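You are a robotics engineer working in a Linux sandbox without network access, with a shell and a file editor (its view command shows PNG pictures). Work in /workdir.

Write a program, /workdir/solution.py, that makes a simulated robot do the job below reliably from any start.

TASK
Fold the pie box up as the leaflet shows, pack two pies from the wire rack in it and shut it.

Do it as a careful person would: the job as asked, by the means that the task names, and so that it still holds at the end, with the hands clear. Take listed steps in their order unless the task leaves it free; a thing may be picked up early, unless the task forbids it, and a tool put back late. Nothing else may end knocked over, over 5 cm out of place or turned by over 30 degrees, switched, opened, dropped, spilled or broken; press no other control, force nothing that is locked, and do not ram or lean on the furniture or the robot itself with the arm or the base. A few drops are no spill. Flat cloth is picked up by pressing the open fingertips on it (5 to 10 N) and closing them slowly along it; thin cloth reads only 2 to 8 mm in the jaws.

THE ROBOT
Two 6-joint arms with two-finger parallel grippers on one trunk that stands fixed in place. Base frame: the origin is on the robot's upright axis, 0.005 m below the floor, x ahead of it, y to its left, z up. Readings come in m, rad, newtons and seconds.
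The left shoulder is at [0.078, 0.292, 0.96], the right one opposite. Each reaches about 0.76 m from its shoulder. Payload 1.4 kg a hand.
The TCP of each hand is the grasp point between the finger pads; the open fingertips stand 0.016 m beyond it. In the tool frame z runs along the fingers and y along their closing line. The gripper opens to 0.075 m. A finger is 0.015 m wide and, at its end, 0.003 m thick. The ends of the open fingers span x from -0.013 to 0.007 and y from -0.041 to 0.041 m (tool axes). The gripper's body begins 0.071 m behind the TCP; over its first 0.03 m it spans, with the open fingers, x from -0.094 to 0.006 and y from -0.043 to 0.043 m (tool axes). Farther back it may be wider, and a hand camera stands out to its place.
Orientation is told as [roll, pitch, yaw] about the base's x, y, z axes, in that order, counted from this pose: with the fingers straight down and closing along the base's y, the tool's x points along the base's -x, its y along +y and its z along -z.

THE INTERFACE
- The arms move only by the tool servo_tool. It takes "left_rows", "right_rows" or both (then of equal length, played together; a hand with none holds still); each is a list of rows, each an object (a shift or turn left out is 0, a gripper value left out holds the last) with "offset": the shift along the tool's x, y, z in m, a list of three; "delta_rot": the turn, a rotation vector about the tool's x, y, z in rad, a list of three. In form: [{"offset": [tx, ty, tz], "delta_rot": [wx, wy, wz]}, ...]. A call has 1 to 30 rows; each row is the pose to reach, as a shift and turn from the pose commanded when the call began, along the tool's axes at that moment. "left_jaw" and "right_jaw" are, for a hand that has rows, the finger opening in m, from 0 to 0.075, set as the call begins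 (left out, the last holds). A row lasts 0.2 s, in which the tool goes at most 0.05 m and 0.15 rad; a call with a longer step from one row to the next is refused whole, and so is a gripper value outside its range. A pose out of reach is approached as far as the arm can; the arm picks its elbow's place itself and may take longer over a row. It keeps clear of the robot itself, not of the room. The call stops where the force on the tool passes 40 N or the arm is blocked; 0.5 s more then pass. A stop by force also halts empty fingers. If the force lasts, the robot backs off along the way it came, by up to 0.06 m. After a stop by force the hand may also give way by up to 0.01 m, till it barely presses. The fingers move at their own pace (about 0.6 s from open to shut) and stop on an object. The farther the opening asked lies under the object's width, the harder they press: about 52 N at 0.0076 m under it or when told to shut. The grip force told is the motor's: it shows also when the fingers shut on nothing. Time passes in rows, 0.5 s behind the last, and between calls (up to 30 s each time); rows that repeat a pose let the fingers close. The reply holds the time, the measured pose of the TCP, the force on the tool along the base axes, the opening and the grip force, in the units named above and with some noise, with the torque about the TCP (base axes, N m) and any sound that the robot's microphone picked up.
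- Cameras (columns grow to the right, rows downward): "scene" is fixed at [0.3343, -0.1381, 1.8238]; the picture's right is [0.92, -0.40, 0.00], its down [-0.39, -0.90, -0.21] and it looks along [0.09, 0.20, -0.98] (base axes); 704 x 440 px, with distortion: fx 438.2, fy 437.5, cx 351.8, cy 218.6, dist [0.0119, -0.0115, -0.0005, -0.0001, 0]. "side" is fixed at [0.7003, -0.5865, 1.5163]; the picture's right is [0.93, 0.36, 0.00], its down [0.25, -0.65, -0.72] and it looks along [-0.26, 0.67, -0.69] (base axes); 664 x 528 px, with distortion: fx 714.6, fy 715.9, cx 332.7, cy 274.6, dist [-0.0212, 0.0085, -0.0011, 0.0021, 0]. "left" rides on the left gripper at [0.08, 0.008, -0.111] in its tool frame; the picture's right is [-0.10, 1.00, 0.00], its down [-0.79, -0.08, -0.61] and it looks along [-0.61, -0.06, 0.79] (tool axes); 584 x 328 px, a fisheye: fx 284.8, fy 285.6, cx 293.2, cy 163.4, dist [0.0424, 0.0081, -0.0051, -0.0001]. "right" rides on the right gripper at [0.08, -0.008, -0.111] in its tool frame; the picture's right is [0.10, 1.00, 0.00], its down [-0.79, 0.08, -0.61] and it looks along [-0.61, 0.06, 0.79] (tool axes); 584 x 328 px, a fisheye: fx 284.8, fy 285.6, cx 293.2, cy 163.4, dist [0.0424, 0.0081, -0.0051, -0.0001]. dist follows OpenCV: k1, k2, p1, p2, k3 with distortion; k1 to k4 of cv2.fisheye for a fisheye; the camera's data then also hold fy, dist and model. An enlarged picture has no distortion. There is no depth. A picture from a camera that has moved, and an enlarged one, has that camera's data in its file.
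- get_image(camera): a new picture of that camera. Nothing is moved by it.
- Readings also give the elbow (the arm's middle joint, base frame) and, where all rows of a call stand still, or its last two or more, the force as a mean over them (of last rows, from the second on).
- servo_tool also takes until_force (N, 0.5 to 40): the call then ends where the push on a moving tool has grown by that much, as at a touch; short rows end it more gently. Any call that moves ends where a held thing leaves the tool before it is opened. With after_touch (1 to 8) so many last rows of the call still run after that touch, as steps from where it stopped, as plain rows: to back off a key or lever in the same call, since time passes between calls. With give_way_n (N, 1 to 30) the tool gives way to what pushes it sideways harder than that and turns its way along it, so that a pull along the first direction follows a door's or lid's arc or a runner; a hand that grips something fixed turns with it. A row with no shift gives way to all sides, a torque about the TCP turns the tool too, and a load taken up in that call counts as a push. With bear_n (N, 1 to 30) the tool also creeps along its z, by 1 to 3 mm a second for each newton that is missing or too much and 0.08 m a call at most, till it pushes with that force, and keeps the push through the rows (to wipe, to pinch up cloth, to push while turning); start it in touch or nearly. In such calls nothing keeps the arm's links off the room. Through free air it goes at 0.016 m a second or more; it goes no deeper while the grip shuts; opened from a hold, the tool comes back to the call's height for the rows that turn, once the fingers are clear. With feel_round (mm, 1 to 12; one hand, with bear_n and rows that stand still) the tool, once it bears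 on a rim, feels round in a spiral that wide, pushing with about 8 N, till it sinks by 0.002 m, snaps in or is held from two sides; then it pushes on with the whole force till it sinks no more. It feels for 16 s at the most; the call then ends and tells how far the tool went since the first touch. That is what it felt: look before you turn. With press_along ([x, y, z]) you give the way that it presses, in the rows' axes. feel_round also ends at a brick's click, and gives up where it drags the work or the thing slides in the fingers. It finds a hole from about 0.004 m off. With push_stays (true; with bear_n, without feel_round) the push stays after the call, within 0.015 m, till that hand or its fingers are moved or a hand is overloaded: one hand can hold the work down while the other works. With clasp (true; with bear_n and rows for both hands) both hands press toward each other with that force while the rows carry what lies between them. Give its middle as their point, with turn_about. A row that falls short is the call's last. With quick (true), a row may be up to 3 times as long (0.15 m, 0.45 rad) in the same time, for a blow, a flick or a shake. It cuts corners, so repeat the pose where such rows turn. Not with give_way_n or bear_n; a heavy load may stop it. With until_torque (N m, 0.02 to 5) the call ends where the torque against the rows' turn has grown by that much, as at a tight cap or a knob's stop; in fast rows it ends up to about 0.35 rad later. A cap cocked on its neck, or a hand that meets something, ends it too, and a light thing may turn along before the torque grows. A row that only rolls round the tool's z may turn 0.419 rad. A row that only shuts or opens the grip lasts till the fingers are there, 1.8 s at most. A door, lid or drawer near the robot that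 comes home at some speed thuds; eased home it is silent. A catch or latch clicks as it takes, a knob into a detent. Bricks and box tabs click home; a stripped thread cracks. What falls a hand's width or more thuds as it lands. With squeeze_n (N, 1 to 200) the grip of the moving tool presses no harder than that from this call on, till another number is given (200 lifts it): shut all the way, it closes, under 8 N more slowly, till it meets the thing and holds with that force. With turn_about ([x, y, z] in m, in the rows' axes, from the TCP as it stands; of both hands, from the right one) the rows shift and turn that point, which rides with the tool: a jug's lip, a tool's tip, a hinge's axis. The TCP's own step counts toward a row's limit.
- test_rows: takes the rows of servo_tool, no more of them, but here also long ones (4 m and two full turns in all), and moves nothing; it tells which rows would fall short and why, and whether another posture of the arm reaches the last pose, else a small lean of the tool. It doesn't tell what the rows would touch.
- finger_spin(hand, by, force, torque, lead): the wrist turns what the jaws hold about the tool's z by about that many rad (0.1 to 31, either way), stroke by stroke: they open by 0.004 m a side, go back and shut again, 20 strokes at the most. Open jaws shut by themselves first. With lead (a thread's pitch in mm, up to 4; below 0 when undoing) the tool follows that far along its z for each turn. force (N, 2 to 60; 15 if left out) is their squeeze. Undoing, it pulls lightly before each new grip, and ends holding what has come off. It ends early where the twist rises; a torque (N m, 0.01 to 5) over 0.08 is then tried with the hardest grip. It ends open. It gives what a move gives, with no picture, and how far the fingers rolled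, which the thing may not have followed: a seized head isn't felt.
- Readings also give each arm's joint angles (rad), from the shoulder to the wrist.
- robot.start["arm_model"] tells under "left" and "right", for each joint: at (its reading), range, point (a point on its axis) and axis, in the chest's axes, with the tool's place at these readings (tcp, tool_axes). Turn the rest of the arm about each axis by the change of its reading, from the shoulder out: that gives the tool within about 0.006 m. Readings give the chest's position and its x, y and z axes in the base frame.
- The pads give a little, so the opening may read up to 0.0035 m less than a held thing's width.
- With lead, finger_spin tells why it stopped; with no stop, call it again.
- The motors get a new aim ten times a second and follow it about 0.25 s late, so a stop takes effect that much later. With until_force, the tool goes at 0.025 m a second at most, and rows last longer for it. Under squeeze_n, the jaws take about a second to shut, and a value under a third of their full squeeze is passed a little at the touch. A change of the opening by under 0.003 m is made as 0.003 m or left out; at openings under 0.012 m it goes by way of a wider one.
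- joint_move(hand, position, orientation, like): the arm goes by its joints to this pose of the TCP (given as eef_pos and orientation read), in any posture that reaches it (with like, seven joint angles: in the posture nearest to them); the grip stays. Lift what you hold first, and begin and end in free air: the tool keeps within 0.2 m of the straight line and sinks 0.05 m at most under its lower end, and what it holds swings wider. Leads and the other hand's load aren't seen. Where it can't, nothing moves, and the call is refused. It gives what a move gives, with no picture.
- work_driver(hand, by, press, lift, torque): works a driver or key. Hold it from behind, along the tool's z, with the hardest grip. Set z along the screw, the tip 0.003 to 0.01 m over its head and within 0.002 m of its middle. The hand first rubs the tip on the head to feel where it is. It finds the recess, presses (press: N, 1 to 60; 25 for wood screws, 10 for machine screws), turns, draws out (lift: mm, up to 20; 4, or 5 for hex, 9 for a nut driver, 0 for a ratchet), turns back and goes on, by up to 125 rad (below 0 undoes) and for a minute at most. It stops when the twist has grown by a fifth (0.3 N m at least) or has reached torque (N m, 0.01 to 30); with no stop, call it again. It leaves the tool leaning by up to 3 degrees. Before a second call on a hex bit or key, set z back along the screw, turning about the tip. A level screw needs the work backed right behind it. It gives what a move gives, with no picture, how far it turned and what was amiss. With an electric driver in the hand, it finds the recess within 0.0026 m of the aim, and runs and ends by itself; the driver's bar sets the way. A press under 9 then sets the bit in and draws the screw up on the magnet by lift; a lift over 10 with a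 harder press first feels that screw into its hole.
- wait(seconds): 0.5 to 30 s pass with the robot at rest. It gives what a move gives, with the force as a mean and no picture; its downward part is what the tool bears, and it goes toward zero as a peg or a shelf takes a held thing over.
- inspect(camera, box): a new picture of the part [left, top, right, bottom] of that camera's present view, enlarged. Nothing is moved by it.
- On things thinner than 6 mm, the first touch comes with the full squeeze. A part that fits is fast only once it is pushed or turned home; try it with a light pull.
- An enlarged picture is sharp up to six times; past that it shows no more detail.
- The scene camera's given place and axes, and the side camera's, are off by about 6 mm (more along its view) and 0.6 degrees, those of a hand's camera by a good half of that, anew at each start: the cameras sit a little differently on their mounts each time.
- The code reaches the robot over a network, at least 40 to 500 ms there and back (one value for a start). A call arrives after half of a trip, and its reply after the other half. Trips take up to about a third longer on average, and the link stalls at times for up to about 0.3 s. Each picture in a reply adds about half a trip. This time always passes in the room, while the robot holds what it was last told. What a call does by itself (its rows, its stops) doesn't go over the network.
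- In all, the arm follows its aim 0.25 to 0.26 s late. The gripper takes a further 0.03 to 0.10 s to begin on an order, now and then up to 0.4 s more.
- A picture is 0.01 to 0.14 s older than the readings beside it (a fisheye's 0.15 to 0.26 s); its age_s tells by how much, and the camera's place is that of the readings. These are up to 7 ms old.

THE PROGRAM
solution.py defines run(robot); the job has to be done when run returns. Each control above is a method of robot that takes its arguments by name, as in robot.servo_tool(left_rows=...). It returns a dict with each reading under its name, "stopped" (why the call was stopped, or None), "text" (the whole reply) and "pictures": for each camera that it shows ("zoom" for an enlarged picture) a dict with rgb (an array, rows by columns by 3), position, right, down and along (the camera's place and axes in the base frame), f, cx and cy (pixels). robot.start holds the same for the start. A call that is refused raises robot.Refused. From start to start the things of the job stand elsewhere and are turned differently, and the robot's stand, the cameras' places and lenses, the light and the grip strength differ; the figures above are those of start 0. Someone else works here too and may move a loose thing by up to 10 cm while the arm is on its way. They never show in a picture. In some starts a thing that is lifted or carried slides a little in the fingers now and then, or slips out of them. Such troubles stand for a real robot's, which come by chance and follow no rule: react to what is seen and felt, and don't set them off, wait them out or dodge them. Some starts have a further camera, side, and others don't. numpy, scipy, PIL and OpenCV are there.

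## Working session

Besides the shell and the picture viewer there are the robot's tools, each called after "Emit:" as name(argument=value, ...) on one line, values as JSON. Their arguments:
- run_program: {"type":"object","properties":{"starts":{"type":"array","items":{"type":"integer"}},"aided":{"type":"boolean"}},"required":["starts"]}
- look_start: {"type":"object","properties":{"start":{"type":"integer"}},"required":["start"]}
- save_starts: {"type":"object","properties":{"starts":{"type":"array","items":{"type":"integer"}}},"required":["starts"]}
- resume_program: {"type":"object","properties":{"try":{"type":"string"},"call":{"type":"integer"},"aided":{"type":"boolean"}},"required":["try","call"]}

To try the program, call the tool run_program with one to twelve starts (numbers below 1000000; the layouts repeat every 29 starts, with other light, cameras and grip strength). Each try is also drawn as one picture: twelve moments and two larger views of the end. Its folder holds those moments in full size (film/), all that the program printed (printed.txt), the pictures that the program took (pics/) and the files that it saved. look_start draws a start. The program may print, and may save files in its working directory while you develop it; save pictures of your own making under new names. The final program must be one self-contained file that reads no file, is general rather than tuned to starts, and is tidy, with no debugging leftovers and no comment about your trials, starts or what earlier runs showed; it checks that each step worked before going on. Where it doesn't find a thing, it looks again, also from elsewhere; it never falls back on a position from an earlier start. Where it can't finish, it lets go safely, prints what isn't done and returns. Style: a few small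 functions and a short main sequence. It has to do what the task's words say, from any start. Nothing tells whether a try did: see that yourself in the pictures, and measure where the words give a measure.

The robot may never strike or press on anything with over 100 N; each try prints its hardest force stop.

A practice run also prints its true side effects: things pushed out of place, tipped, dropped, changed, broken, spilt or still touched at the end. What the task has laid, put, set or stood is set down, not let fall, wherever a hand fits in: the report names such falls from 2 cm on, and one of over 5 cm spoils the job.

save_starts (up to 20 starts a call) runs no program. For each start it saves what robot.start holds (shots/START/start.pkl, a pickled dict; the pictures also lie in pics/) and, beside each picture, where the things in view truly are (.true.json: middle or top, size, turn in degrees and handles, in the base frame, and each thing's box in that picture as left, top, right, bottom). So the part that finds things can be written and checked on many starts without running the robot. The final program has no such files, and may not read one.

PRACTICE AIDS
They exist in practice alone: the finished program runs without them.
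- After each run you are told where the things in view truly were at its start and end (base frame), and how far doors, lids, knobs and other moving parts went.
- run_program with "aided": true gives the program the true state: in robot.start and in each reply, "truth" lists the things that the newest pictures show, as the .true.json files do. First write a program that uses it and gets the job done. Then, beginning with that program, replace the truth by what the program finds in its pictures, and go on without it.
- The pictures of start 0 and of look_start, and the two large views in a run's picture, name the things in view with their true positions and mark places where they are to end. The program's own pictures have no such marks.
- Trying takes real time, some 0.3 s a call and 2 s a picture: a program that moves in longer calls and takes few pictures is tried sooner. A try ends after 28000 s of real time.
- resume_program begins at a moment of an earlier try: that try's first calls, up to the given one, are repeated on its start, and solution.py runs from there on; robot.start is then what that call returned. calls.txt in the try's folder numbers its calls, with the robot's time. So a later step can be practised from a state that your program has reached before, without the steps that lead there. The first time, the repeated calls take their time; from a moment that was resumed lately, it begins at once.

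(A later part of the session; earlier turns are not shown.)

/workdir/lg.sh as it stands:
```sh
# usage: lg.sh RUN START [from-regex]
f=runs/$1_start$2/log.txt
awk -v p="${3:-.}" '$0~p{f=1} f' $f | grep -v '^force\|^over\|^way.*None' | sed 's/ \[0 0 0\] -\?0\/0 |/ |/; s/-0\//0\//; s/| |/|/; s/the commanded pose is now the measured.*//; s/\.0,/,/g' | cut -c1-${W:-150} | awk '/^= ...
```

```bash
cd /workdir && echo ---31; W=130 bash lg.sh 071 31 'fold_flap' | cut -c1-900; echo ---34;  W=130 bash lg.sh 071 34 'fold_flap'| cut -c1-900; echo ---55;  W=130 bash lg.sh 071 55 'fold_flap'| cut -c1-900
```

```text
---31

== fold_flap () ck858 plan 1.35 [l, 0.74, 104, 20, 0, 0, 1, 45, r, 0.27, 0, -35, 90, -18, 30]; ready c867 [1 0 0] 0/0 |e[0 0 0] w70 P[0 0 1]; turned c871 [1 0 0] 0/0 |LID2 FL103 |e[1 0 2] w2 P[-1 0 -1]; look 0.55 err(-1 0 0) c881 [1 0 0] 0/0 |FL57; rack 0.62; pie 1.00; pie 0.99; 
== pull_rack () ck890 plan 0.28 [l, 0.28, left, array[45. , 25. ,  2.5], 72, -18, 40] check 0.33 0.34 0; dragged c900 [1 0 0] 0/0 |e[-4 -2 -2] w75 P[-3 0 -11]; look 0.54 err(-1 0 0) c908 [1 0 0] 0/0 |; rack 0.70; pie 1.00; pie 1.00; 
== pack_pie () ck917 plan 0.75 [l, 0.75, 90, 20, 1]; hover 0.76 [ 1.  -0.   0.6 -4.7]; pie 3.0 c926 [1 0 0] 0/0 |e[1 2 0] w44 P[0 0 0]; set c930 [1 0 0] 0/0 |LID-0 |e[-1 -1 1] w44 P[0 0 0]; look 0.55 err(-1 0 0 LID-0>-6) c938 [1 0 0] 0/0 |; rack 0.70; pie 1.00; pie 0.93; 
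== pack_pie () ck947 plan 0.69 [l, 0.69, 90, 30, 1] check 0.32 0.32 1; hover 0.66 [ 1.   0.   1.5 -4.4]; pie 5.3 c957 [1 0 0] 0/0 |e[0 2 1] w42 P[0 -1 0]; set c961 [1 0 0] 0/0 |e[1 1 2] w42 P[1 0 -2]; look 0.55 err(-1 0 0) c969 [1 0 0] 0/0 |; rack 0.69; pie 0.95; pie 0.96; 
== return_rack () ck978 plan -0.00 [l, -0, left, array[45. ,  0. ,  2.5], 72, -18, 40]; dragged c987 [1 0 0] 0/0 |e[5 -3 -3] w75 P[3 0 -8]; look 0.56 err(-1 0 0) c995 [1 0 0] 0/0 |; rack 0.67; 
== shut_lid () ck1000 plan 1.76 [l, 1.14, -30, 1, r, 0.49, -25, -20, 55]; released c1025 [2 0 0] 0/0 |e[-2 1 -1] w71 P[3 0 -2]; TROUBLE the card did not give way as it should c1069 [14 4 0] -1/0 |e[0 2 5] w51 P[7 -5 -20] |e[-23 7 16] w0 P[-3 0 0]; look 0.41 err(-1 1 0 BW50>44 LID43>51 FL-3>51 RW90>152) c1078 [15 3 0] -2/0 |BW50 LID43 FL-3; 
== square_side ('left side',) ck1079 plan 0.02 [r, 0.02, left side, -20, 40, 1]; led c1087 [1 -2 4] 1/3 |e[1 1 2] w2 P[0 0 0]; look 0.44 err(-2 0 0 RW90>153) c1095 [1 -1 0] 1/0 |; 
== fold_in ('left wing',) ck1096 plan 1.51 [l, 0.22, 156, 34, -8, -110, -1, 0, r, 1.05, 0, -35, 0, 35, 30]; ready c1104 [2 0 0] 0/0 |WT89 BW48 IW90 |e[1 2 1] w34 P[0 0 0]; turned c1108 [-3 -4 0] 4/0 |FL-31 LW147 |e[3 -5 -1] w2 P[0 1 0]; look 0.41 err(-2 0 0 RW90>152) c1118 [-3 -4 0] 4/0 |FL-7 LW86; 
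== square_side ('right side',) ck1119 plan 0.63 [l, 0.63, right side, 20, 15, 1] check 0.34 0.33 2; led c1126 [3 3 4] 0/2 |LID41 |e[1 2 1] w2 P[0 0 0]; look 0.42 err(-1 0 0 RW90>151) c1134 [2 2 0] 0/0 |; 
== shut_lid () ck1135 way 0.6 [385 190 -85]; plan 0.02 [r, 0.02, left side, 0, 30, 1]; led c1143 [-87 -26 3] -39/2 |e[2 -4 2] w2 P[0 1 -2]; look 0.43 err(-1 -1 0) c1151 [5 -2 0] 0/0 |; plan 0.51 [l, 0.12, 15, 1, r, 0.19, 0, 20, 48]; released c1172 [1 1 0] 0/0 |e[-1 0 1] w71 P[1 -1 0]; tucked c1202 [19 0 0] 2/0 |e[-1 1 1] w53 P[1 0 -2]; pressed c1205 [19 0 0] 2/0 |e[-2 0 0] w48 P[0 0 -1]; up c1207 [19 0 0] 2/0 |LID83 |e[1 1 0] w48 P[0 0 0]; look 0.25 err(-1 -9 0 BW50>62 LID52>87 FL-0>91 LW88>81 RW90>81) c1213 [20 0 0] 2/0 |BW50 LID52; 
== square_side ('left side',) ck1214 plan 2.99 [l, 2.99, left side, 20, 15, -1] check 0.17 0.27 73; NOTE c1219 ['stopped in row 2 (left hand): the force on the tool passed its limit at 43 N (the readings are from after the stop); ; TROUBLE stopped in row 2 (left hand): the force on the tool passed its limit at 43 N (the readings are from after the stop); ; look 0.18 err(-1 -1 1 RB96>92 BW39>89 LID52>85 FL6>-5 LW88>79 RW88>81) c1230 [39 43 0] -13/0 |LB92 BW39 LID52 FL6; spot 0.58; look 0.35 err(0 -1 0 LID52>86 FL6>103 LW88>92) c1240 [-2 5 0] 1/0 |RB92; 
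== square_side ('right side',) ck1241 plan 0.13 [r, 0.13, right side, -20, -40, -1]; led c1248 [0 5 3] 0/2 |e[1 1 1] w2 P[0 0 0]; look 0.21 err(-26 -6 -4 BW40>47 LID52>82 FL6>136) c1256 [0 4 0] 0/0 |; spot 0.60; look 0.45 err(-1 -2 0 FL6>98) c1266 [1 7 0] 2/0 |; 
== fold_in ('right wing',) ck1267 way 1.6 [385 190 -49]; plan 0.01 [r, 0.01, left side, 0, 30, 1]; led c1274 [-48 -49 4] 48/3 |e[0 -2 3] w2 P[0 0 -1]; look 0.49 err(-1 0 0) c1283 [-1 -3 0] 0/0 |; plan 1.60 [l, 0.34, 156, 34, 8, 100, 1, 0, r, 0.63, 30, 0, 90, -35, 15]; ready c1292 [1 0 0] 0/0 |e[0 0 1] w34 P[0 0 -1]; turned c1296 [8 2 3] -5/2 |WT92 LID48 FL-24 RW147 IW88 |e[7 10 4] w2 P[-1 -1 -2]; look 0.47 err(-1 0 0 FL-6>1) c1307 [1 -4 0] 1/0 |LID51 FL-6 RW90; 
== shut_lid () ck1308 way 0.6 [385 190 -85]; plan 0.01 [r, 0.01, left side, 0, 30, 1]; led c1316 [1 0 3] -36/2 |BW41 |e[1 -5 1] w2 P[0 1 -2]; look 0.45 err(-1 -1 0 FL-6>0) c1324 [2 -5 0] 1/0 |; plan 0.52 [l, 0.13, 15, 1, r, 0.19, 0, 20, 48]; released c1345 [7 0 0] -1/0 |BW83 LID62 |e[-1 -1 -1] w71 P[2 0 0]; tucked c1376 [18 1 0] 0/0 |e[0 1 1] w53 P[1 0 -2]; pressed c1379 [20 1 0] 0/0 |e[-1 1 -2] w48 P[-1 0 1]; up c1381 [19 1 0] 0/0 |LID83 |e[-1 0 -1] w48 P[0 0 0]; look 0.28 err(0 -9 0 LID53>114 FL-1>83) c1387 [19 1 0] 0/0 |BW50 LID53; 
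== square_side ('left side',) ck1388 NOTE c1390 ['heard: thud']; plan 1.50 [l, 1.5, left side, 20, 15, -1] check 0.10 0.18 150; TROUBLE the jaws did not get hold of the card c1394 [168 -127 -695] -42/19 |e[0 -1 0] w0 P[0 0 0] |e[0 1 -2] w0 P[0 0 1]; look -0.05 err(-123 53 54 BW50>91 LID53>86 FL-1>83 LW88>83) c1403 [168 -126 -696] -42/19 |; spot 0.27; spot 0.38; look -0.01 err(-25 390 -93 BW50>70 LID53>-12 FL-1>56 RW90>99) c1418 [442 78 -696] 104/19 |; spot 0.27; spot 0.34; spot 0.32; look -0.01 err(-25 441 -89 BW50>22 FL-1>83 RW90>68) c1437 [421 -73 -696] 87/19 |; spot 0.28; spot 0.33; spot 0.30; look -0.02 err(-24 390 -93 BW50>76 LID53>-17 FL-1>57 RW90>123) c1457 [445 102 -696] 108/18 |; spot 0.28; spot 0.33; spot 0.33; EXC Trouble("the box can't be made out") [('run', 1741), ('main', 1748), ('close_lid', 1645), ('attempt', 1591), ('look_at_box', 1; END [('-235 249 -21', 0), ('-24 -14 9
---34

== fold_flap () ck842 plan 0.91 [l, 0.47, 104, 20, 0, 0, 1, 45, r, 0.22, 30, -35, 90, -18, 15]; ready c851 [1 0 0] 0/0 |e[1 2 1] w70 P[0 0 0]; turned c855 [1 0 0] 0/0 |FL103 |e[0 -1 1] w2 P[0 0 0]; look 0.58 err(-1 0 0) c865 |FL57; rack 0.49; pie 1.00; pie 1.00; 
== pull_rack () ck874 way 1.1 [385 150 -85]; plan 0.00 [r, 0, left side, 0, 30, 1]; led c882 [-71 -44 5] -25/3 |e[3 -1 0] w2 P[0 0 -1]; look 0.48 err(-2 0 0) c890 [3 1 0] 0/0 |; plan 0.20 [r, 0.2, right, array[-84. ,   0. ,   2.5], 72, -18, 20]; dragged c899 [2 0 0] 0/0 |e[-1 -2 1] w75 P[-3 -3 -11]; look 0.47 err(-2 0 0) c907 [2 0 0] 0/0 |; rack 0.64; pie 1.00; pie 1.00; 
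== pack_pie () ck916 plan 0.93 [l, 0.93, 90, 10, 1] check 0.33 0.33 1; hover 0.78 [ 1.   0.   4.6 -2.1]; pie 5.4 c926 [2 0 0] 0/0 |e[1 -1 1] w42 P[0 0 0]; set c930 [2 0 0] 0/0 |e[1 -1 1] w42 P[0 0 0]; look 0.48 err(-2 0 0) c938 [2 0 0] 0/0 |; rack 0.62; pie 1.00; pie 0.99; 
== pack_pie () ck947 plan 1.01 [l, 1.01, 90, 30, 1] check 0.34 0.34 0; hover 0.65 [  1.   -0.   11.6 -10.9]; TROUBLE the pie has been moved c953 [2 0 0] 0/0 |e[0 -2 -4] w75 P[-1 0 1] |e[0 0 2] w0 P[0 0 -1]; look 0.46 err(-2 0 0) c962 [2 0 0] 0/0 |; rack 0.63; pie 1.00; pie 0.99; 
== pack_pie () ck971 plan 1.12 [l, 1.12, 90, 30, 1] check 0.34 0.34 1; hover 0.61 [  1.    0.   13.8 -11.3]; TROUBLE the pie has been moved c977 [2 0 0] 0/0 |e[2 1 2] w75 P[0 0 0] |e[1 1 1] w0 P[0 0 0]; look 0.47 err(-2 0 0) c986 [2 0 0] 0/0 |; rack 0.62; pie 1.00; pie 1.00; 
== pack_pie () ck995 plan 1.00 [l, 1, 90, 30, 1] check 0.34 0.34 0; hover 0.64 [  1.    0.   12.2 -17.5]; TROUBLE the pie has been moved c1001 [2 0 0] 0/0 |e[1 -1 -2] w75 P[-1 0 1] |e[1 0 0] w0 P[0 0 0]; look 0.46 err(-2 0 0) c1010 [2 0 0] 0/0 |; rack 0.63; pie 1.00; pie 0.98; 
== pack_pie () ck1019 plan 1.07 [l, 1.07, 90, 30, 1]; hover 0.61 [  1.    0.   12.4 -11.4]; TROUBLE the pie has been moved c1025 [2 0 0] 0/0 |e[1 -3 -3] w75 P[-2 -1 1] |e[1 0 2] w0 P[0 0 -2]; look 0.47 err(-2 0 0) c1034 [2 0 0] 0/0 |; rack 0.62; pie 1.00; pie 0.99; 
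== pack_pie () ck1043 plan 0.99 [l, 0.99, 90, 30, 1] check 0.34 0.35 1; hover 0.63 [  1.    0.   12.8 -14. ]; TROUBLE the pie has been moved c1049 [2 0 0] 0/0 |e[1 0 -1] w75 P[0 0 1] |e[0 -1 1] w0 P[0 0 -1]; look 0.46 err(-2 0 0) c1058 [2 0 0] 0/0 |; rack 0.62; pie 1.00; pie 1.00; 
== pack_pie () ck1067 plan 0.99 [l, 0.99, 90, 30, 1] check 0.34 0.34 0; hover 0.64 [  1.    0.   12.4 -11.3]; TROUBLE the pie has been moved c1073 [2 0 0] 0/0 |e[0 1 -2] w75 P[-1 0 1] |e[0 1 0] w0 P[0 0 0]; EXC RuntimeError('enough') [('run', 1741), ('main', 1747), ('pack_pies', 1635), ('attempt', 1587), ('rep', 1703)]; END [('-4 31 15', 0), ('159 161 26', 0)] LS90 RS89 LF90 LB90 RB90 FW89 WT91 BW25 LID-1 FL57 LW90 RW89 RF90 IW88; 
---55

== fold_flap () ck863 plan 1.09 [l, 0.55, 104, 20, 0, 0, 1, 45, r, 0.32, 0, -35, 90, -18, 30]; ready c871 [1 0 0] 0/0 |e[0 0 2] w70 P[1 0 -1]; turned c875 [1 1 0] 0/0 |BW22 FL102 |e[1 0 2] w2 P[0 0 -1]; look 0.49 err(-1 0 0) c885 [1 0 0] 0/0 |FL57; rack 0.83; pie 1.00; pie 1.00; 
== pull_rack () ck894 plan -0.31 [r, -0.31, right, array[-84. ,   0. ,   2.5], 72, 0, 20]; dragged c903 [1 0 0] 0/0 |e[0 -5 3] w75 P[1 -3 -13]; look 0.49 err(-1 0 0) c911 [1 0 0] 0/0 |; rack 0.84; pie 1.00; pie 1.00; 
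== pack_pie () ck920 plan 0.68 [r, 0.68, 90, 10, -1]; hover 0.99 [ 1.   0.  -0.7 -0.4]; pie 4.4 c929 [1 0 0] 0/0 |e[1 2 2] w42 P[0 0 -1]; set c933 [1 0 0] 0/0 |e[1 1 1] w42 P[0 0 0]; look 0.48 err(-1 0 0) c942 [1 0 0] 0/0 |; rack 0.84; pie 1.00; pie 0.85; 
== pack_pie () ck951 way 1.1 [ 360  110 -121]; plan 0.01 [l, 0.01, right side, 0, 15, 1]; led c958 [-79 -1 3] -47/2 |BW25 |e[1 4 2] w2 P[0 0 -1]; look 0.55 err(0 -1 0) c966 [0 4 0] 0/0 |; plan 1.06 [l, 1.06, -90, 40, 1]; hover 0.69 [  1.    0.    3.1 -20.9]; TROUBLE the pie has been moved c971 [0 1 0] 0/0 |e[-4 0 -2] w74 P[0 0 0] |e[-1 2 0] w0 P[0 0 0]; look 0.55 err(0 -1 0) c980 [0 1 0] 0/0 |; rack 0.85; pie 1.00; pie 0.84; 
== pack_pie () ck989 plan 1.06 [l, 1.06, -90, 40, 1]; hover 0.74 [ 1.   0.  -0.  -8.7]; pie 4.6 c999 [0 1 0] 0/0 |e[0 3 4] w42 P[0 0 0]; set c1003 [0 1 0] 0/0 |e[0 1 3] w42 P[-1 0 -2]; look 0.53 err(0 -1 0) c1012 [1 -2 0] -1/0 |; rack 0.85; pie 0.92; pie 0.92; 
== return_rack () ck1021 plan -0.70 [r, -0.7, right, array[-84. ,   0. ,   2.5], 72, 0, 0]; dragged c1030 [0 1 0] 0/0 |e[-10 6 2] w75 P[-3 2 -10]; look 0.54 err(0 -1 0) c1038 [0 1 0] 0/0 |; rack 0.84; 
== shut_lid () ck1043 TROUBLE out of reach c1043 [0 1 0] 0/0 |e[-1 0 2] w0 P[0 0 -2] |e[-2 -1 -1] w0 P[0 0 1]; look 0.53 err(0 -1 0) c1052 [0 1 0] 0/0 |; 
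== square_side ('left side',) ck1053 plan 0.01 [l, 0.01, left side, 0, -15, -1]; led c1060 [1 -3 4] 0/2 |e[-1 -1 1] w2 P[0 0 -1]; look 0.54 err(0 -1 0) c1068 [1 -2 0] 0/0 |; 
== fold_in ('left wing',) ck1069 way 1.6 [410  70 -73]; plan 0.01 [l, 0.01, right side, 0, 15, 1]; led c1076 [8 71 3] 49/2 |e[2 4 3] w2 P[0 0 -1]; look 0.46 err(-1 0 0) c1084 [4 1 0] 0/0 |; plan 2.03 [l, 1.96, 156, 34, -8, -80, -1, 0, r, 0.05, 30, 0, 90, 0, 0]; ready c1093 [1 0 0] 0/0 |e[-1 0 0] w34 P[0 0 0]; turned c1097 [0 2 0] 0/0 |LW154 FL-12 |e[-3 1 -1] w2 P[2 0 0]; look 0.49 err(-1 0 0 LID-2>2 FL3>-8) c1108 [0 2 0] 0/0 |BW28 LID-2 LW89 FL3; 
== square_side ('right side',) ck1109 plan 0.01 [l, 0.01, right side, 0, 15, 1]; led c1116 [1 3 4] 0/2 |e[0 2 4] w2 P[0 0 -1]; look 0.48 err(-1 0 0 FL3>-7) c1124 [1 2 0] 0/0 |; 
== shut_lid () ck1125 TROUBLE out of reach c1125 [1 0 0] 0/0 |e[1 1 2] w0 P[1 0 -1] |e[0 0 1] w0 P[0 0 -1]; look 0.48 err(-1 0 0 FL3>-5) c1134 [1 0 0] 0/0 |; 
== square_side ('left side',) ck1135 plan 0.00 [r, 0, left side, 20, 0, 1]; led c1142 [0 0 4] 1/3 |e[-1 2 2] w2 P[0 0 -1]; look 0.48 err(-1 0 0 FL3>-3) c1150 [-1 1 0] 1/0 |; 
== fold_in ('left wing',) ck1151 plan 1.20 [l, 1.12, 156, 34, -8, -80, -1, 0, r, 0.08, 30, 0, 0, 0, 15]; ready c1159 |e[-1 0 1] w34 P[2 0 -2]; turned c1163 [1 0 0] 1/0 |LID0 LW154 FL-17 |e[1 -2 0] w2 P[0 0 0]; look 0.48 err(-1 0 0 LID-3>3 FL7>-1) c1173 |LID-3 LW89 FL7; 
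== square_side ('right side',) ck1174 plan 0.01 [l, 0.01, right side, 0, 15, 1]; led c1181 [1 4 4] 0/2 |e[1 3 4] w2 P[0 0 -1]; look 0.48 err(-1 0 0) c1189 [1 3 0] 0/0 |; 
== shut_lid () ck1190 way 11.1 [510 110 -61]; plan 0.00 [l, 0, left side, -20, 0, -1]; led c1197 [-7 91 3] 12/2 |e[-1 -6 2] w2 P[0 0 0]; look 0.52 err(-1 0 0) c1205 [1 -7 0] 0/0 |; TROUBLE out of reach c1205 [1 0 0] 0/0 |e[1 1 3] w0 P[1 0 -2] |e[0 0 -2] w0 P[1 -1 1]; look 0.52 err(-1 0 0) c1214 [1 0 0] 0/0 |; 
== square_side ('left side',) ck1215 plan 0.00 [l, 0, left side, -20, 0, -1]; led c1222 [2 -3 3] 0/2 |e[0 -1 1] w2 P[0 0 0]; look 0.52 err(-1 0 0) c1230 [1 -2 0] 0/0 |; 
== fold_in ('left wing',) ck1231 plan 0.65 [l, 0.46, 156, 34, -8, -100, -1, 0, r, 0.19, 0, -35, -45, 18, 15]; ready c1240 [1 0 0] 0/0 |e[-1 2 1] w34 P[3 1 -1]; turned c1245 [1 0 0] 0/0 |LID-6 LW147 FL-27 |e[-1 -1 2] w3 P[3 0 -1]; look 0.52 err(-1 0 0 BW27>32 LID-2>-10 FL-6>3) c1255 [2 1 0] 0/0 |LID-2 LW90 FL-6; 
== square_side ('right side',) ck1256 plan 0.47 [l, 0.47, right side, 20, 15, 1]; led c1263 [2 6 3] 0/2 |e[0 6 5] w2 P[1 0 -1]; look 0.52 err(-1 1 0) c1271 [2 5 0] 0/0 |; 
== shut_lid () ck1272 TROUBLE out of reach c1272 [1 -1 0] 0/0 |e[1 0 3] w0 P[1 0 -1] |e[-1 0 0] w0 P[0 0 1]; look 0.52 err(-1 1 0) c1281 [1 -1 0] 0/0 |; EXC Trouble(Trouble('out of reach')) [('run', 1741), ('main', 1748), ('close_lid', 1643), ('attempt', 1593)]; END [('-2 35 12', 4), ('0 -28 10', 1)] LS89 RS89 LF90 RF90 LB90 RB90 FW89 WT89 BW27 LID-2 LW90 RW92 FL-6 IW90; 
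```

View /workdir/runs/071_start12/snaps.jpg

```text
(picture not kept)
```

```bash
cd /workdir && for s in 12 31 42 53; do echo "--- $s"; awk '/== shut_lid/{n++} n==1' runs/071_start$s/log.txt | awk '/== square/{exit}1' | sed 's/^force //; s/ \[0 0 0\] -\?0\/0 |/ |/; s/-0\//0\//; s/| |/|/' | cut -c1-140 | awk 'NR>9' | tr '\n' ';'; echo; done
```

```text
--- 12
c893 [1 -1 0] 0/0 |BW90 LID8 |e[-1 1 0] w72 P[0 -1 0];c894 [1 -1 0] 0/0 |LID14 |e[-3 -3 -1] w72 P[1 0 -1];c895 [1 -1 0] 0/0 |LID22 |e[0 4 5] w72 P[2 0 -1];c896 [1 -1 0] 0/0 |LID30 |e[0 4 4] w72 P[2 -1 -2];c898 [1 -1 0] 0/0 |LID38 |e[-2 0 -1] w72 P[2 -1 -2];c899 [1 -1 0] 0/0 |LID48 |e[-1 1 -2] w72 P[1 -1 -2];c900 [1 -1 0] 0/0 |LID55 |e[-2 1 -1] w72 P[2 0 -2];released c902 [2 -1 0] 0/0 |e[-1 0 -1] w72 P[1 0 -2];c903 [7 -2 0] -1/0 |LID57 |e[2 -1 0] w72 P[0 0 -1];c905 [7 -2 0] -1/0 |e[1 -2 2] w72 P[-1 0 -1];c906 [7 -2 0] -1/0 |e[0 -1 1] w72 P[-1 0 -1];c909 [7 -2 0] 0/0 |LID60 FL61 |e[-1 0 -1] w72 P[0 1 -1] |e[4 -2 3] w0 P[-1 1 -1];c910 [7 -2 0] 0/0 |FL69 |e[-1 2 -1] w72 P[0 0 -1] |e[-1 3 5] w0 P[-2 1 -2];c911 [3 -3 0] -1/0 |BW88 LID66 |e[-1 1 -1] w72 P[1 0 0] |e[-2 0 1] w0 P[-1 1 -2];c913 [3 -3 0] -1/0 |FL72 |e[-1 1 -3] w72 P[1 0 0] |e[0 0 -1] w0 P[-2 1 -2];c914 [3 -3 0] -1/0 |LID69 FL78 |e[-1 1 -3] w72 P[0 0 1] |e[0 0 1] w0 P[-2 1 -2];c915 [3 -3 0] -1/0 |LB89 RB89 BW85 FL86 |e[-2 0 -3] w72 P[0 0 2] |e[-1 0 0] w0 P[-2 0 -1];c916 [3 -3 0] -1/0 |FL92 |e[-1 0 -2] w72 P[0 0 3] |e[1 0 0] w0 P[-3 1 -1];c917 [2 -5 0] -1/0 |e[-2 -2 -2] w72 P[0 0 3] |e[-1 1 0] w0 P[-3 1 -1];c919 [2 -5 0] -1/0 |FL94 |e[-2 -2 -2] w72 P[1 0 3] |e[-1 0 -1] w0 P[-3 0 -1];c920 [2 -4 0] -1/0 |FL97 |e[-4 -1 0] w69 P[1 0 2] |e[-2 -2 -1] w0 P[-2 0 -1];c921 [7 -1 0] -2/0 |FL102 |e[0 4 5] w69 P[2 0 1] |e[-1 -3 -4] w0 P[-2 0 0];c924 [10 0 0] -2/0 |BW89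 LID65 |e[2 4 6] w64 P[3 -1 -3] |e[-2 -2 -3] w0 P[-1 0 1];c925 [10 0 0] -2/0 |e[2 4 6] w64 P[2 -1 -5] |e[-1 -2 0] w0 P[-1 1 1];c929 [11 0 0] -2/0 |FL99 |e[1 4 6] w60 P[4 -1 -11] |e[0 -1 -4] w0 P[-2 1 3];c930 [12 0 0] -2/0 |FL96 |e[1 3 6] w60 P[3 -1 -12] |e[1 -1 -6] w0 P[-2 1 4];c933 [15 0 0] -1/0 |FL92 |e[1 3 8] w55 P[6 -1 -20] |e[3 -1 -5] w0 P[-3 0 6];c936 [15 0 0] -2/0 |FL89 |e[1 3 8] w55 P[5 0 -22] |e[2 -1 -5] w0 P[-4 0 9];c939 [15 0 0] -2/0 |FL80 |e[1 4 11] w55 P[6 1 -23] |e[3 -1 -1] w0 P[-8 2 8];c943 [16 1 0] -1/0 |FL76 |e[0 3 12] w55 P[6 1 -23] |e[-1 0 -1] w0 P[-7 1 9];c946 [16 1 0] -1/0 |BW86 LID75 FL34 |e[-1 4 9] w51 P[7 0 -22] |e[3 0 5] w0 P[-10 4 5];tucked c946 [16 1 0] -1/0 |e[-1 4 9] w51 P[7 0 -22];c949 [15 2 0] -1/0 |LID77 FL-63 |e[-1 4 8] w51 P[8 0 -22];c952 [15 2 0] -1/0 |BW90 LID74 FL-88 |e[0 4 8] w46 P[7 -1 -22];pressed c954 [15 2 0] -1/0 |FL-95 |e[0 4 8] w46 P[7 -1 -22];up c955 [15 2 0] -1/0 |BW84 LID66 FL-51 |e[-5 1 -2] w46 P[0 0 0];look 0.43 err(-2 0 0 FL-47>5) c961 [15 2 0] -1/0 |BW50 LID44 FL-47;
--- 31
c1016 [1 0 0] 0/0 |BW90 LID9 |e[-1 2 1] w74 P[-1 0 0];c1017 [1 0 0] 0/0 |LID16 |e[-1 0 0] w74 P[-1 0 0];c1018 [1 0 0] 0/0 |LID22 |e[-1 0 1] w74 P[0 0 -1];c1019 [1 0 0] 0/0 |LID30 |e[-1 1 1] w74 P[1 0 -1];c1021 [1 0 0] 0/0 |LID38 |e[-1 1 1] w74 P[1 0 -1];c1022 [1 0 0] 0/0 |LID44 |e[-2 1 1] w74 P[2 0 -2];c1023 [1 0 0] 0/0 |LID54 |e[-2 1 -1] w71 P[3 0 -2];released c1025 [2 0 0] 0/0 |e[-2 1 -1] w71 P[3 0 -2];c1026 [10 1 0] -1/0 |e[4 2 1] w71 P[1 0 -1];c1028 [11 1 0] -1/0 |e[3 2 3] w71 P[0 0 -2];c1029 [11 1 0] -1/0 |e[2 2 2] w71 P[0 0 -2];c1034 [10 1 0] -1/0 |LID63 FL73 |e[-2 -1 -3] w71 P[0 1 0] |e[3 3 0] w0 P[-1 0 -1];c1035 [7 0 0] -1/0 |BW88 LID65 FL77 |e[-2 -1 -3] w71 P[0 1 1] |e[-3 1 2] w0 P[-1 0 -1];c1036 [5 -2 0] -2/0 |LID68 |e[-2 0 -2] w71 P[0 1 1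] |e[-1 -3 -2] w0 P[-1 0 -1];c1038 [5 -2 0] -2/0 |FL82 |e[-2 -1 -2] w71 P[0 2 2] |e[-2 -4 -4] w0 P[-1 0 -1];c1039 [5 0 0] -1/0 |BW85 FL84 |e[-2 0 -2] w71 P[0 2 3] |e[0 0 2] w0 P[-2 1 -1];c1040 [5 0 0] -1/0 |LB90 RB90 FL90 |e[-2 -1 -2] w71 P[0 2 3] |e[1 1 3] w0 P[-2 1 -2];c1041 [5 0 0] -1/0 |FL99 |e[-2 0 -2] w71 P[0 2 3] |e[0 3 2] w0 P[-3 1 -1];c1043 [5 0 0] -1/0 |FL103 |e[-1 0 -1] w71 P[0 3 4] |e[-1 -1 -2] w0 P[-2 0 0];c1045 [5 0 0] -1/0 |e[-1 0 -1] w71 P[0 3 4] |e[-2 -1 -2] w0 P[-2 0 0];c1046 [8 3 0] -2/0 |LID64 |e[1 4 6] w71 P[1 2 2] |e[-2 1 3] w0 P[-2 0 0];c1049 [12 2 0] -4/0 |BW88 LID60 FL90 |e[4 3 8] w67 P[2 -2 -3] |e[-3 -1 -3] w0 P[-1 0 0];c1050 [12 2 0] -4/0 |FL86 |e[2 2 7] w64 P[1 -2 -5] |e[0 -1 0] w0 P[-2 2 0];c1051 [12 2 0] -4/0 |LID65 |e[1 2 5] w65 P[1 -3 -6] |e[0 -1 -3] w0 P[-2 1 0];c1053 [12 2 0] -4/0 |e[0 1 6] w60 P[2 -3 -8] |e[-2 -1 -5] w0 P[-1 0 1];c1056 [13 1 0] -4/0 |BW90 LID62 FL84 |e[0 1 7] w60 P[4 -5 -15] |e[1 -2 -4] w0 P[-3 3 3];c1059 [13 1 0] -4/0 |e[1 0 8] w56 P[6 -5 -22] |e[-1 -2 -5] w0 P[-2 3 5];c1062 [15 1 0] -4/0 |LID64 FL69 |e[1 0 8] w56 P[5 -5 -21] |e[3 -2 -2] w0 P[-3 4 5];c1065 [14 2 0] -3/0 |BW85 LID74 FL39 |e[-1 1 5] w56 P[6 -5 -21] |e[8 1 1] w0 P[-7 6 4];c1069 [14 4 0] -1/0 |FL-40 |e[0 2 5] w51 P[7 -5 -20] |e[-23 7 16] w0 P[-3 0 0];TROUBLE the card did not give way as it should c1069 [14 4 0] -1/0 |e[0 2 5] w51 P[7 -5 -20] |e[-23 7 16] w0 P[-3 0 0];look 0.41 err(-1 1 0 BW50>44 LID43>51 FL-3>51 RW90>152) c1078 [15 3 0] -2/0 |BW50 LID43 FL-3;
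--- 42
c1048 |BW90 LID10 |e[0 3 1] w74 P[1 0 0];c1049 |LID17 |e[-1 3 0] w74 P[1 -1 0];c1050 |LID24 |e[0 -1 2] w74 P[1 -1 0];c1051 [0 -1 0] 0/0 |LID31 |e[-1 -1 3] w74 P[1 0 -2];c1053 [0 -1 0] 0/0 |LID39 |e[-2 -1 0] w74 P[2 0 -2];c1054 [0 -1 0] 0/0 |LID47 |e[-2 0 0] w74 P[2 0 -2];c1055 [0 -1 0] 0/0 |LID56 |e[-3 0 -2] w71 P[2 0 -1];released c1057 |e[-2 0 -2] w71 P[2 0 -1];c1060 [14 3 0] -1/0 |LID54 |e[3 0 1] w71 P[-1 0 -1];c1062 [14 3 0] -1/0 |e[-3 -1 -1] w71 P[-1 0 -1];c1063 [14 3 0] -1/0 |e[-4 0 -1] w71 P[-1 0 -1];c1066 [13 3 0] -1/0 |LID58 FL73 |e[-3 0 -1] w71 P[0 0 -1] |e[4 1 3] w0 P[-1 0 -2];c1067 [13 3 0] -1/0 |BW88 LID62 FL84 |e[-3 -1 -1] w71 P[0 0 0] |e[0 1 -1] w0 P[-1 0 -1];c1068 [14 3 0] -1/0 |FL87 |e[-2 0 -2] w71 P[1 1 0] |e[1 1 0] w0 P[-2 -1 -1];c1070 [13 3 0] -1/0 |BW84 LID67 FL90 |e[-1 1 -1] w71 P[1 1 0] |e[0 0 0] w0 P[-2 0 -1];c1071 [10 3 0] -1/0 |LB90 RB89 FL93 |e[0 1 0] w71 P[1 1 0] |e[0 0 -1] w0 P[-2 0 -1];c1072 [6 3 0] -1/0 |LID69 FL96 |e[0 1 0] w71 P[1 1 0] |e[-1 -2 0] w0 P[-2 0 -1];c1073 [6 3 0] -1/0 |FL104 |e[-1 1 0] w71 P[1 1 0] |e[0 -2 -3] w0 P[-2 0 0];c1074 [6 3 0] -1/0 |FL106 |e[-1 1 -1] w71 P[1 1 1] |e[-2 0 -1] w0 P[-2 0 0];c1076 [6 3 0] -1/0 |e[-1 1 0] w71 P[1 1 1] |e[-2 0 -2] w0 P[-1 -1 1];c1077 [6 3 0] -1/0 |e[-1 1 2] w71 P[0 1 0] |e[-2 0 5] w0 P[-1 0 0];c1078 [6 3 0] -1/0 |LID72 |e[-2 1 3] w67 P[1 0 0] |e[-1 -2 0] w0 P[-1 0 0];c1079 [7 3 0] -1/0 |BW87 FL111 |e[-1 2 2] w64 P[2 0 -1] |e[-1 0 1] w0 P[-1 0 0];c1080 [7 3 0] -1/0 |BW89 FL114 |e[0 2 3] w64 P[2 -1 -2] |e[-1 0 2] w0 P[-1 0 -1];c1082 [9 3 0] -1/0 |e[0 1 2] w60 P[2 -1 -2] |e[-1 0 -1] w0 P[-1 0 0];c1083 [9 3 0] -1/0 |LID74 |e[-1 1 2] w60 P[2 -1 -3] |e[-2 0 -2] w0 P[-1 0 0];c1084 [12 2 0] -1/0 |FL111 |e[0 0 3] w55 P[3 -1 -4] |e[0 -1 -2] w0 P[-1 0 1];c1085 [12 2 0] -1/0 |LID77 FL106 |e[0 1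 2] w55 P[2 -1 -4] |e[0 0 -2] w0 P[-1 0 1];c1086 [12 2 0] -1/0 |LID82 FL96 |e[-1 0 0] w55 P[2 -1 -4] |e[-1 3 5] w0 P[-2 0 0];c1088 [14 2 0] -1/0 |e[1 0 -1] w55 P[2 0 -3] |e[-5 -2 3] w0 P[-1 0 0];c1089 [18 2 0] -1/0 |LID84 |e[1 0 -2] w51 P[1 0 -2] |e[-6 0 3] w0 P[0 0 0];tucked c1089 [18 2 0] -1/0 |e[1 0 -2] w51 P[1 0 -2];c1090 [21 2 0] -2/0 |LID86 FL93 |e[2 1 0] w48 P[0 0 -1];c1091 [21 3 0] -2/0 |e[1 1 1] w48 P[0 0 -2];pressed c1093 [21 3 0] -2/0 |e[1 1 2] w48 P[0 0 -2];up c1094 [24 3 0] -2/0 |BW87 FL91 |e[-1 0 -4] w48 P[0 0 1];look 0.49 err(0 1 0 FL91>73 RW90>103) c1100 [24 3 0] -2/0 |;END [('-6 34 15', 0), ('-4 -32 15', 0)] LS90 LF90 LB90 RB89 FW89 WT91 IW88 BW87 LID87 FL91 LW89 RW90 RS90 RF90;
--- 53
c1050 [2 -1 0] 0/0 |BW31 |e[-1 1 0] w28 P[1 0 0];c1051 [2 -1 0] 0/0 |BW39 |e[-1 3 1] w53 P[1 0 0];c1052 [2 -1 0] 0/0 |BW47 |e[-1 1 0] w74 P[1 0 -1];c1053 [2 -1 0] 0/0 |BW60 LID2 |e[-3 0 -1] w74 P[2 0 -1];c1054 [2 -1 0] 0/0 |BW74 |e[0 -1 -2] w74 P[1 0 0];c1056 [2 -1 0] 0/0 |BW87 LID6 |e[-1 2 4] w74 P[3 1 -1];c1057 [2 -1 0] 0/0 |BW90 LID8 |e[-2 -1 -3] w74 P[3 0 -1];c1058 [2 -1 0] 0/0 |LID14 |e[-2 3 2] w74 P[4 1 -2];c1059 [2 -1 0] 0/0 |LID23 |e[-1 2 1] w74 P[3 0 -1];c1060 [2 -1 0] 0/0 |LID30 |e[-1 2 1] w74 P[3 0 -1];c1062 [2 -1 0] 0/0 |LID38 |e[-1 2 1] w74 P[4 0 -2];c1063 [2 -1 0] 0/0 |LID46 |e[-1 2 1] w74 P[4 0 -3];c1064 [2 -1 0] 0/0 |LID54 |e[-1 1 0] w71 P[4 0 -3];released c1066 [4 -2 0] 0/0 |FL49 |e[-1 0 0] w71 P[3 0 -3];c1067 [12 -4 0] 0/0 |e[4 -2 3] w71 P[2 1 -3];c1069 [11 -4 0] 0/0 |e[4 -2 3] w71 P[2 1 -4];c1070 [11 -4 0] 0/0 |LID57 |e[3 0 3] w71 P[1 2 -4];c1073 [11 -3 0] 0/0 |LID61 FL68 |e[-1 0 0] w71 P[2 2 -4] |e[5 -1 4] w0 P[-1 0 -1];c1074 [10 -3 0] 0/0 |BW88 FL74 |e[-1 0 -1] w71 P[4 2 -5] |e[0 2 6] w0 P[-2 1 -2];c1075 [8 -2 0] 1/0 |LID64 FL77 |e[-1 0 0] w71 P[5 3 -5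] |e[0 3 6] w0 P[-2 1 -3];c1077 [7 -2 0] 0/0 |LB89 RB89 BW85 LID70 FL84 |e[-1 0 0] w71 P[6 3 -5] |e[-1 2 -4] w0 P[-1 0 -1];c1078 [6 -3 0] -1/0 |e[0 0 0] w71 P[6 3 -5] |e[1 -1 -5] w0 P[-2 0 -1];c1079 [5 -3 0] 0/0 |FL97 |e[-1 0 -1] w71 P[7 2 -5] |e[0 -2 -4] w0 P[-1 -1 0];c1080 [5 -2 0] 0/0 |e[-1 0 -1] w71 P[7 2 -5] |e[0 3 6] w0 P[-2 0 -1];c1081 [5 -2 0] 0/0 |FL103 |e[-1 -1 -1] w71 P[7 2 -6] |e[0 -2 -4] w0 P[-2 0 -1];c1083 [5 -2 0] 0/0 |LID68 |e[0 -1 -1] w71 P[7 2 -6] |e[-1 -1 -2] w0 P[-2 0 0];c1084 [5 -3 0] 0/0 |e[-1 0 0] w71 P[7 3 -7] |e[-3 1 3] w0 P[-2 -1 0];c1085 [6 -2 0] 0/0 |LID73 FL106 |e[-2 -1 -1] w67 P[6 3 -7] |e[-2 -1 1] w0 P[-2 0 -1];c1086 [6 -3 0] 0/0 |LID78 |e[-3 0 -4] w64 P[4 2 -5] |e[-1 -1 -2] w0 P[-2 0 0];c1087 [6 -3 0] 0/0 |BW87 FL109 |e[-3 0 -4] w64 P[3 1 -3] |e[-1 -2 0] w0 P[-3 1 0];c1089 [7 -3 0] 0/0 |LID80 |e[-4 0 -2] w60 P[3 1 -3] |e[-3 -1 -2] w0 P[-3 1 0];c1090 [9 -2 0] -1/0 |e[-2 1 0] w60 P[3 0 -2] |e[-3 -1 -3] w0 P[-2 0 1];c1091 [12 -1 0] -1/0 |BW90 LID77 |e[-1 2 2] w55 P[3 0 -3] |e[0 0 -2] w0 P[-2 0 1];c1092 [12 -1 0] -1/0 |e[-1 2 2] w55 P[3 1 -3] |e[-3 0 -3] w0 P[-2 -1 2];c1093 [15 -1 0] -1/0 |FL105 |e[1 2 3] w55 P[3 1 -4] |e[-1 -1 -2] w0 P[-1 -1 2];c1097 [15 -1 0] -1/0 |FL98 |e[1 2 2] w55 P[3 0 -4] |e[-5 -2 5] w0 P[-1 1 -1];c1099 [19 -4 0] -1/0 |LID79 |e[3 -1 1] w51 P[3 1 -4] |e[0 0 3] w0 P[0 0 -1];tucked c1099 [19 -4 0] -1/0 |e[3 -1 1] w51 P[3 1 -4];c1100 [20 -4 0] -1/0 |LID83 FL96 |e[2 -1 1] w48 P[2 1 -4];c1101 [20 -4 0] -1/0 |LID88 FL92 |e[0 0 -1] w48 P[1 1 -4];pressed c1103 [20 -4 0] -1/0 |e[0 0 -1] w48 P[1 1 -4];up c1104 [20 -4 0] -1/0 |BW87 LID90 FL89 |e[-2 -1 -1] w48 P[0 0 0];look 0.51 err(-1 1 0 FL89>99 LW89>107) c1110 [20 -4 0] -1/0 |;END [('-5 33 15', 0), ('-5 -32 15', 0)] LS89 RS89 LF90 RF90 LB90 RB90 FW89 BW87 LID90 FL89 LW89 RW90 WT90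 IW90;
```

```bash
cd /workdir && echo ---60; W=130 bash lg.sh 071 60 'tip_box ..front' | cut -c1-800; echo ---64;  W=130 bash lg.sh 071 64 'tip_box ..back'| cut -c1-700; awk '/== roll_front/{n++} n==1' runs/071_start60/log.txt | awk '/look/{exit}1' | sed 's/^force //; s/ \[0 0 0\] -\?0\/0 |/ |/; s/-0\//0\//; s/| |/|/' | cut -c1-140 | tr '\n' ';'
```

```text
---60

== tip_box ('front wall', 55) ck543 plan 0.01 [l, 0.01, left side, 0, -30, -1]; led c551 [1 -1 1] 0/0 |LS92 RS72 FW21 RF58 |e[1 -1 0] w2 P[0 0 -1]; look 0.51 err(0 -1 0 RF58>85) c559 [1 -1 0] 0/0 |LS87; 
== square_side ('left side',) ck560 plan 0.00 [l, 0, left side, -20, 0, -1]; led c567 [0 1 1] 0/0 |LS91 |e[-1 1 -1] w2 P[0 0 2]; look 0.52 err(0 -1 0 RF58>85) c575 [0 1 0] 0/0 |LS87; 
== square_side ('right side',) ck576 plan 0.00 [l, 0, right side, 20, 0, 1]; led c583 [-1 -1 0] 0/0 |RS87 FW10 |e[-2 0 2] w2 P[0 0 -1]; look 0.52 err(0 0 0 LB92>86 RF60>86) c591 [-1 -1 0] 0/0 |RS84 FW14; 
== roll_front () ck592 plan 1.31 [r, 0.14, 20, -1, l, 0.94, -45, 0, 45, -35, 0]; NOTE c646 ['stopped in row 3 (right hand): the force on the tool passed its limit at 40 N (the readings are from after the stop); ; TROUBLE stopped in row 3 (right hand): the force on the tool passed its limit at 40 N (the readings are from after the stop); ; look 0.55 err(-1 0 0 LS18>7 LF56>61 RF58>79) c657 [-30 2 0] 1/0 |LS18 RS18 LF56 FW106 RF58; look 0.61 err(-1 0 0) c663 [1 0 0] 0/0 |; 
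== square_side ('left side',) ck664 plan 7.79 [l, 7.79, left, array[0, 0, 0], 0, -90, 20]; dragged c674 [136 126 0] 6/0 |LF54 FW102 RF53 |e[-9 -2 3] w0 P[5 3 -12]; look 0.60 err(-1 -1 0) c682 [-23 -10 0] 6/0 |; plan 0.18 [l, 0.18, left, array[0, 0, 0], 0, 18, 10]; dragged c691 [14 6 0] 0/0 |e[-8 -3 1] w0 P[5 2 -11]; look 0.62 err(-1 -1 0 FL0>5) c699 [-9 -2 0] 0/0 |; plan 0.24 [l, 0.24, left side, -20, 15, -1]; led c707 [-2 11 1] 0/1 |LS30 LF23 FW82 RF38 |e[3 3 6] w2 P[0 -1 -1]; look 0.60 err(-1 -1 0) c715 [-1 11 0] 0/0 |; 
== square_side ('right side',) ck716 TROUBLE out of reach c716 [1 1 0] 0/0 |e[1 1 1] w0 P[0 0 0] |e[-1 1 -1] w0 P[1 0 1]; look 0.59 err(-1 0 0) c725 [1 1 0] 0/0 |; 
== roll_front () ck726 plan 0.65 [r, 0.26, 30, -1, l, 0.25, -45, 0, 45, -35, 0]; pinch c768 [1 1 0] 0/0 |LS21 RS18 LF45 FW115 WT1 RF63 |e[5 -1 -7] w0 P[0 0 1]; stroked c770 [1 1 0] 0/0 |e[10 -20 -21] w0 P[1 -1 -15]; look 0.63 err(-1 0 0) c779 [-40 4 0] -2/0 |LF40 FW99 RF48; look 0.63 err(-1 -1 0) c785 [1 0 0] 0/0 |; 
== square_side ('left side',) ck786 plan 0.16 [l, 0.16, left side, -20, 15, -1]; led c794 [1 6 0] 0/0 |LS36 LF21 FW96 RF44 |e[2 1 4] w2 P[0 0 -1]; look 0.59 err(-1 -1 0) c802 [1 6 0] 0/0 |; 
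== square_side ('right side',) ck803 TROUBLE out of reach c803 [1 1 0] 0/0 |e[3 0 -4] w0 P[-2 0 2] |e[1 1 1] w0 P[0 0 0]; look 0.59 err(-1 -1 0) c812 [1 1 0] 0/0 |; 
== roll_front () ck813 plan 0.77 [r, 0.35, 30, -1, l, 0.26, -45, 0, 45, -35, 0]; pinch c857 [1 1 0] 0/0 |LS21 RS21 FW129 WT44 |e[-22 7 23] w0 P[2 1 -4]; stroked c859 [1 1 0] 0/0 |FW108 RF49 |e[11 -15 -21] w0 P[1 -1 -15]; look 0.54 err(0 0 0 FW100>121 WT43>6) c868 [-36 2 0] 1/0 |LF41 FW100 RF45; look 0.60 err(0 0 0 FW100>115 WT43>12 IW1>6) c874 |; EXC Trouble('it did not stay as it should') [('run', 1741), ('main', 1747), ('close_front', 1618), ('attempt', 1593)]; END [('31 192 27', 1), ('116 215 28', 1)] LS22 RS20 LF41 LB91 RB90 FW100 WT43 BW0 LID-0 FL0 LW0 RW1 IW1 RF45; 
---64

== tip_box ('back wall', 84) ck665 plan 1.73 [l, 1.73, left side, 0, 15, -1]; led c674 [-1 0 4] 0/3 |BW32 |e[2 0 0] w2 P[0 0 0]; look 0.47 err(0 0 0 BW30>25 LID-0>6) c682 [-2 0 0] 0/0 |; 
== tip_box ('back wall', 84) ck683 plan 2.32 [l, 2.32, left side, 20, 15, -1]; led c692 [0 2 7] 0/4 |e[0 2 11] w2 P[-1 0 -5]; look 0.52 err(1 -1 1) c700 [-1 3 0] 1/0 |; 
== fold_in ('left wing',) ck701 way 1.5 [435 -10 -85]; plan 0.00 [r, 0, left side, 0, 15, 1]; led c708 [148 -15 4] -14/3 |BW30 |e[-3 -2 0] w2 P[0 0 -1]; look 0.55 err(0 0 1) c716 [-4 -3 0] 0/0 |; TROUBLE out of reach c716 [0 0 0] -1/0 |e[-1 1 -2] w0 P[0 0 1] |e[1 0 2] w0 P[-1 0 -1]; look 0.55 err(0 0 1) c725 [0 0 0] -1/0 |; 
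== fold_in ('left wing',) ck726 way 1.5 [435 -10 -85]; TROUBLE out of reach c726 [0 0 0] -1/0 |e[0 3 2] w0 P[1 -1 -1] |e[1 0 1] w0 P[0 0 0]; look 0.55 err(0 0 1) c735 [0 0 0] -1/0 |; 
== fold_in ('left wing',) ck736 way 1.4 [435 -10 -85]; TROUBLE out of reach c736 [0 0 0] -1/0 |e[-1 3 -2] w0 P[0 0 0] |e[0 1 0] w0 P[0 0 0]; look 0.55 err(0 0 1 RW0>5) c745 [0 0 0] -1/0 |; 
== fold_in ('left wing',) ck746 way 1.4 [435 -10 -85]; TROUBLE out of reach c746 [0 0 0] -1/0 |e[-1 2 1] w0 P[1 0 -2] |e[1 1 1] w0 P[-1 0 -1]; look 0.55 err(0 0 1) c755 [0 0 0] -1/0 |; 
== fold_in ('left wing',) ck756 way 1.4 [435 -10 -85]; TROUBLE out of reach c756 [0 0 0] -1/0 |e[-1 2 2] w0 P[1 0 -2] |e[1 2 0] w0 P[0 0 0]; look 0.55 err(0 0 1) c765 [0 0 0] -1/0 |; EXC Trouble(Trouble('out of reach')) [('run', 1741), ('main', 1747), ('raise_lid', 1625), ('attempt', 1593)]; END [('255 142 26', 0), ('235 228 26', 0)] BW29 LID-1 FL0 LW1 RW0 LS89 RS89 RF90 LB90 RB90 FW89 LF90 WT91 IW88; 
== roll_front () ck592;way -0.2 None;plan 1.31 [r, 0.14, 20, -1, l, 0.94, -45, 0, 45, -35, 0];c600 [1 1 0] 0/0 |e[3 0 -2] w0 P[0 0 0];c603 [1 1 0] 0/0 |WT-2 IW-2 |e[12 0 -7] w0 P[-11 2 -3];c606 [-1 2 0] 0/0 |RS71 FW37 WT5 IW4 RF63 |e[-5 -3 4] w15 P[-3 1 -3];c608 [-1 2 0] 0/0 |RS69 FW45 RF67 |e[3 0 -6] w30 P[-2 1 1];c609 [-1 2 0] 0/0 |FW63 RF78 |e[2 -1 -2] w44 P[-2 0 1];c611 [-1 2 0] 0/0 |FW80 RF85 |e[-2 3 6] w44 P[-2 1 -1];c612 [-1 2 0] 0/0 |FW87 RF88 |e[2 2 0] w44 P[-1 0 -1];c613 [-1 2 0] 0/0 |FW91 WT10 IW8 RF93 |e[4 4 -1] w44 P[-3 0 -1];c615 [-1 2 0] 0/0 |LS77 LF127 FW96 WT13 IW10 RF108 |e[0 6 2] w44 P[-4 -1 -2];c618 [-1 2 0] 0/0 |LS71 RS66 LF136 FW101 RF123 |e[-5 5 8] w44 P[-4 0 -6];c621 [-1 2 0] 0/0 |LS67 RS61 LF151 FW107 WT10 IW6 RF136 |e[-3 1 4] w48 P[-3 -1 -7];c622 [-1 2 0] 0/0 |LS65 WT5 IW1 RF140 |e[1 0 2] w48 P[-3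 -1 -8];c623 [-1 2 0] 0/0 |FW110 RF145 |e[1 0 3] w48 P[-4 0 -10];c624 [-1 2 0] 0/0 |LS60 RS59 FW112 RF150 |e[5 -1 -2] w54 P[-5 1 -10];c626 [-1 2 0] 0/0 |LS53 RS53 LF158 FW118 RF159 |e[6 1 -3] w60 P[-6 1 -9];c628 [-2 2 0] 0/0 |LS48 RS48 LF160 FW122 WT7 |e[6 0 -2] w66 P[-7 1 -8];c629 [-2 2 0] 0/0 |LS44 RS44 FW125 |e[6 0 1] w66 P[-7 2 -9];c630 [-2 2 0] 0/0 |LS39 RS39 LF156 FW128 RF156 |e[3 0 6] w66 P[-7 2 -11];c633 [-2 2 0] 0/0 |LS23 RS23 LF146 FW135 WT11 RF146 |e[-4 1 5] w66 P[-8 4 -17];c636 [-2 2 0] 0/0 |LS6 RS6 LF143 FW142 RF144 |e[-10 2 5] w61 P[-3 5 -17];c639 [-2 2 0] 0/0 |LS-0 RS-0 LF94 FW145 RF94 |e[-11 4 7] w57 P[1 5 -18];c642 [-2 2 0] 0/0 |e[-11 2 8] w52 P[3 4 -19];c645 [-2 2 0] 0/0 |e[-15 4 11] w45 P[6 4 -19];NOTE c646 ['stopped in row 3 (right hand): the force on the tool passed its limit at 40 N (the readings are from after the stop); the comman;TROUBLE stopped in row 3 (right hand): the force on the tool passed its limit at 40 N (the readings are from after the stop); the commanded ;
```

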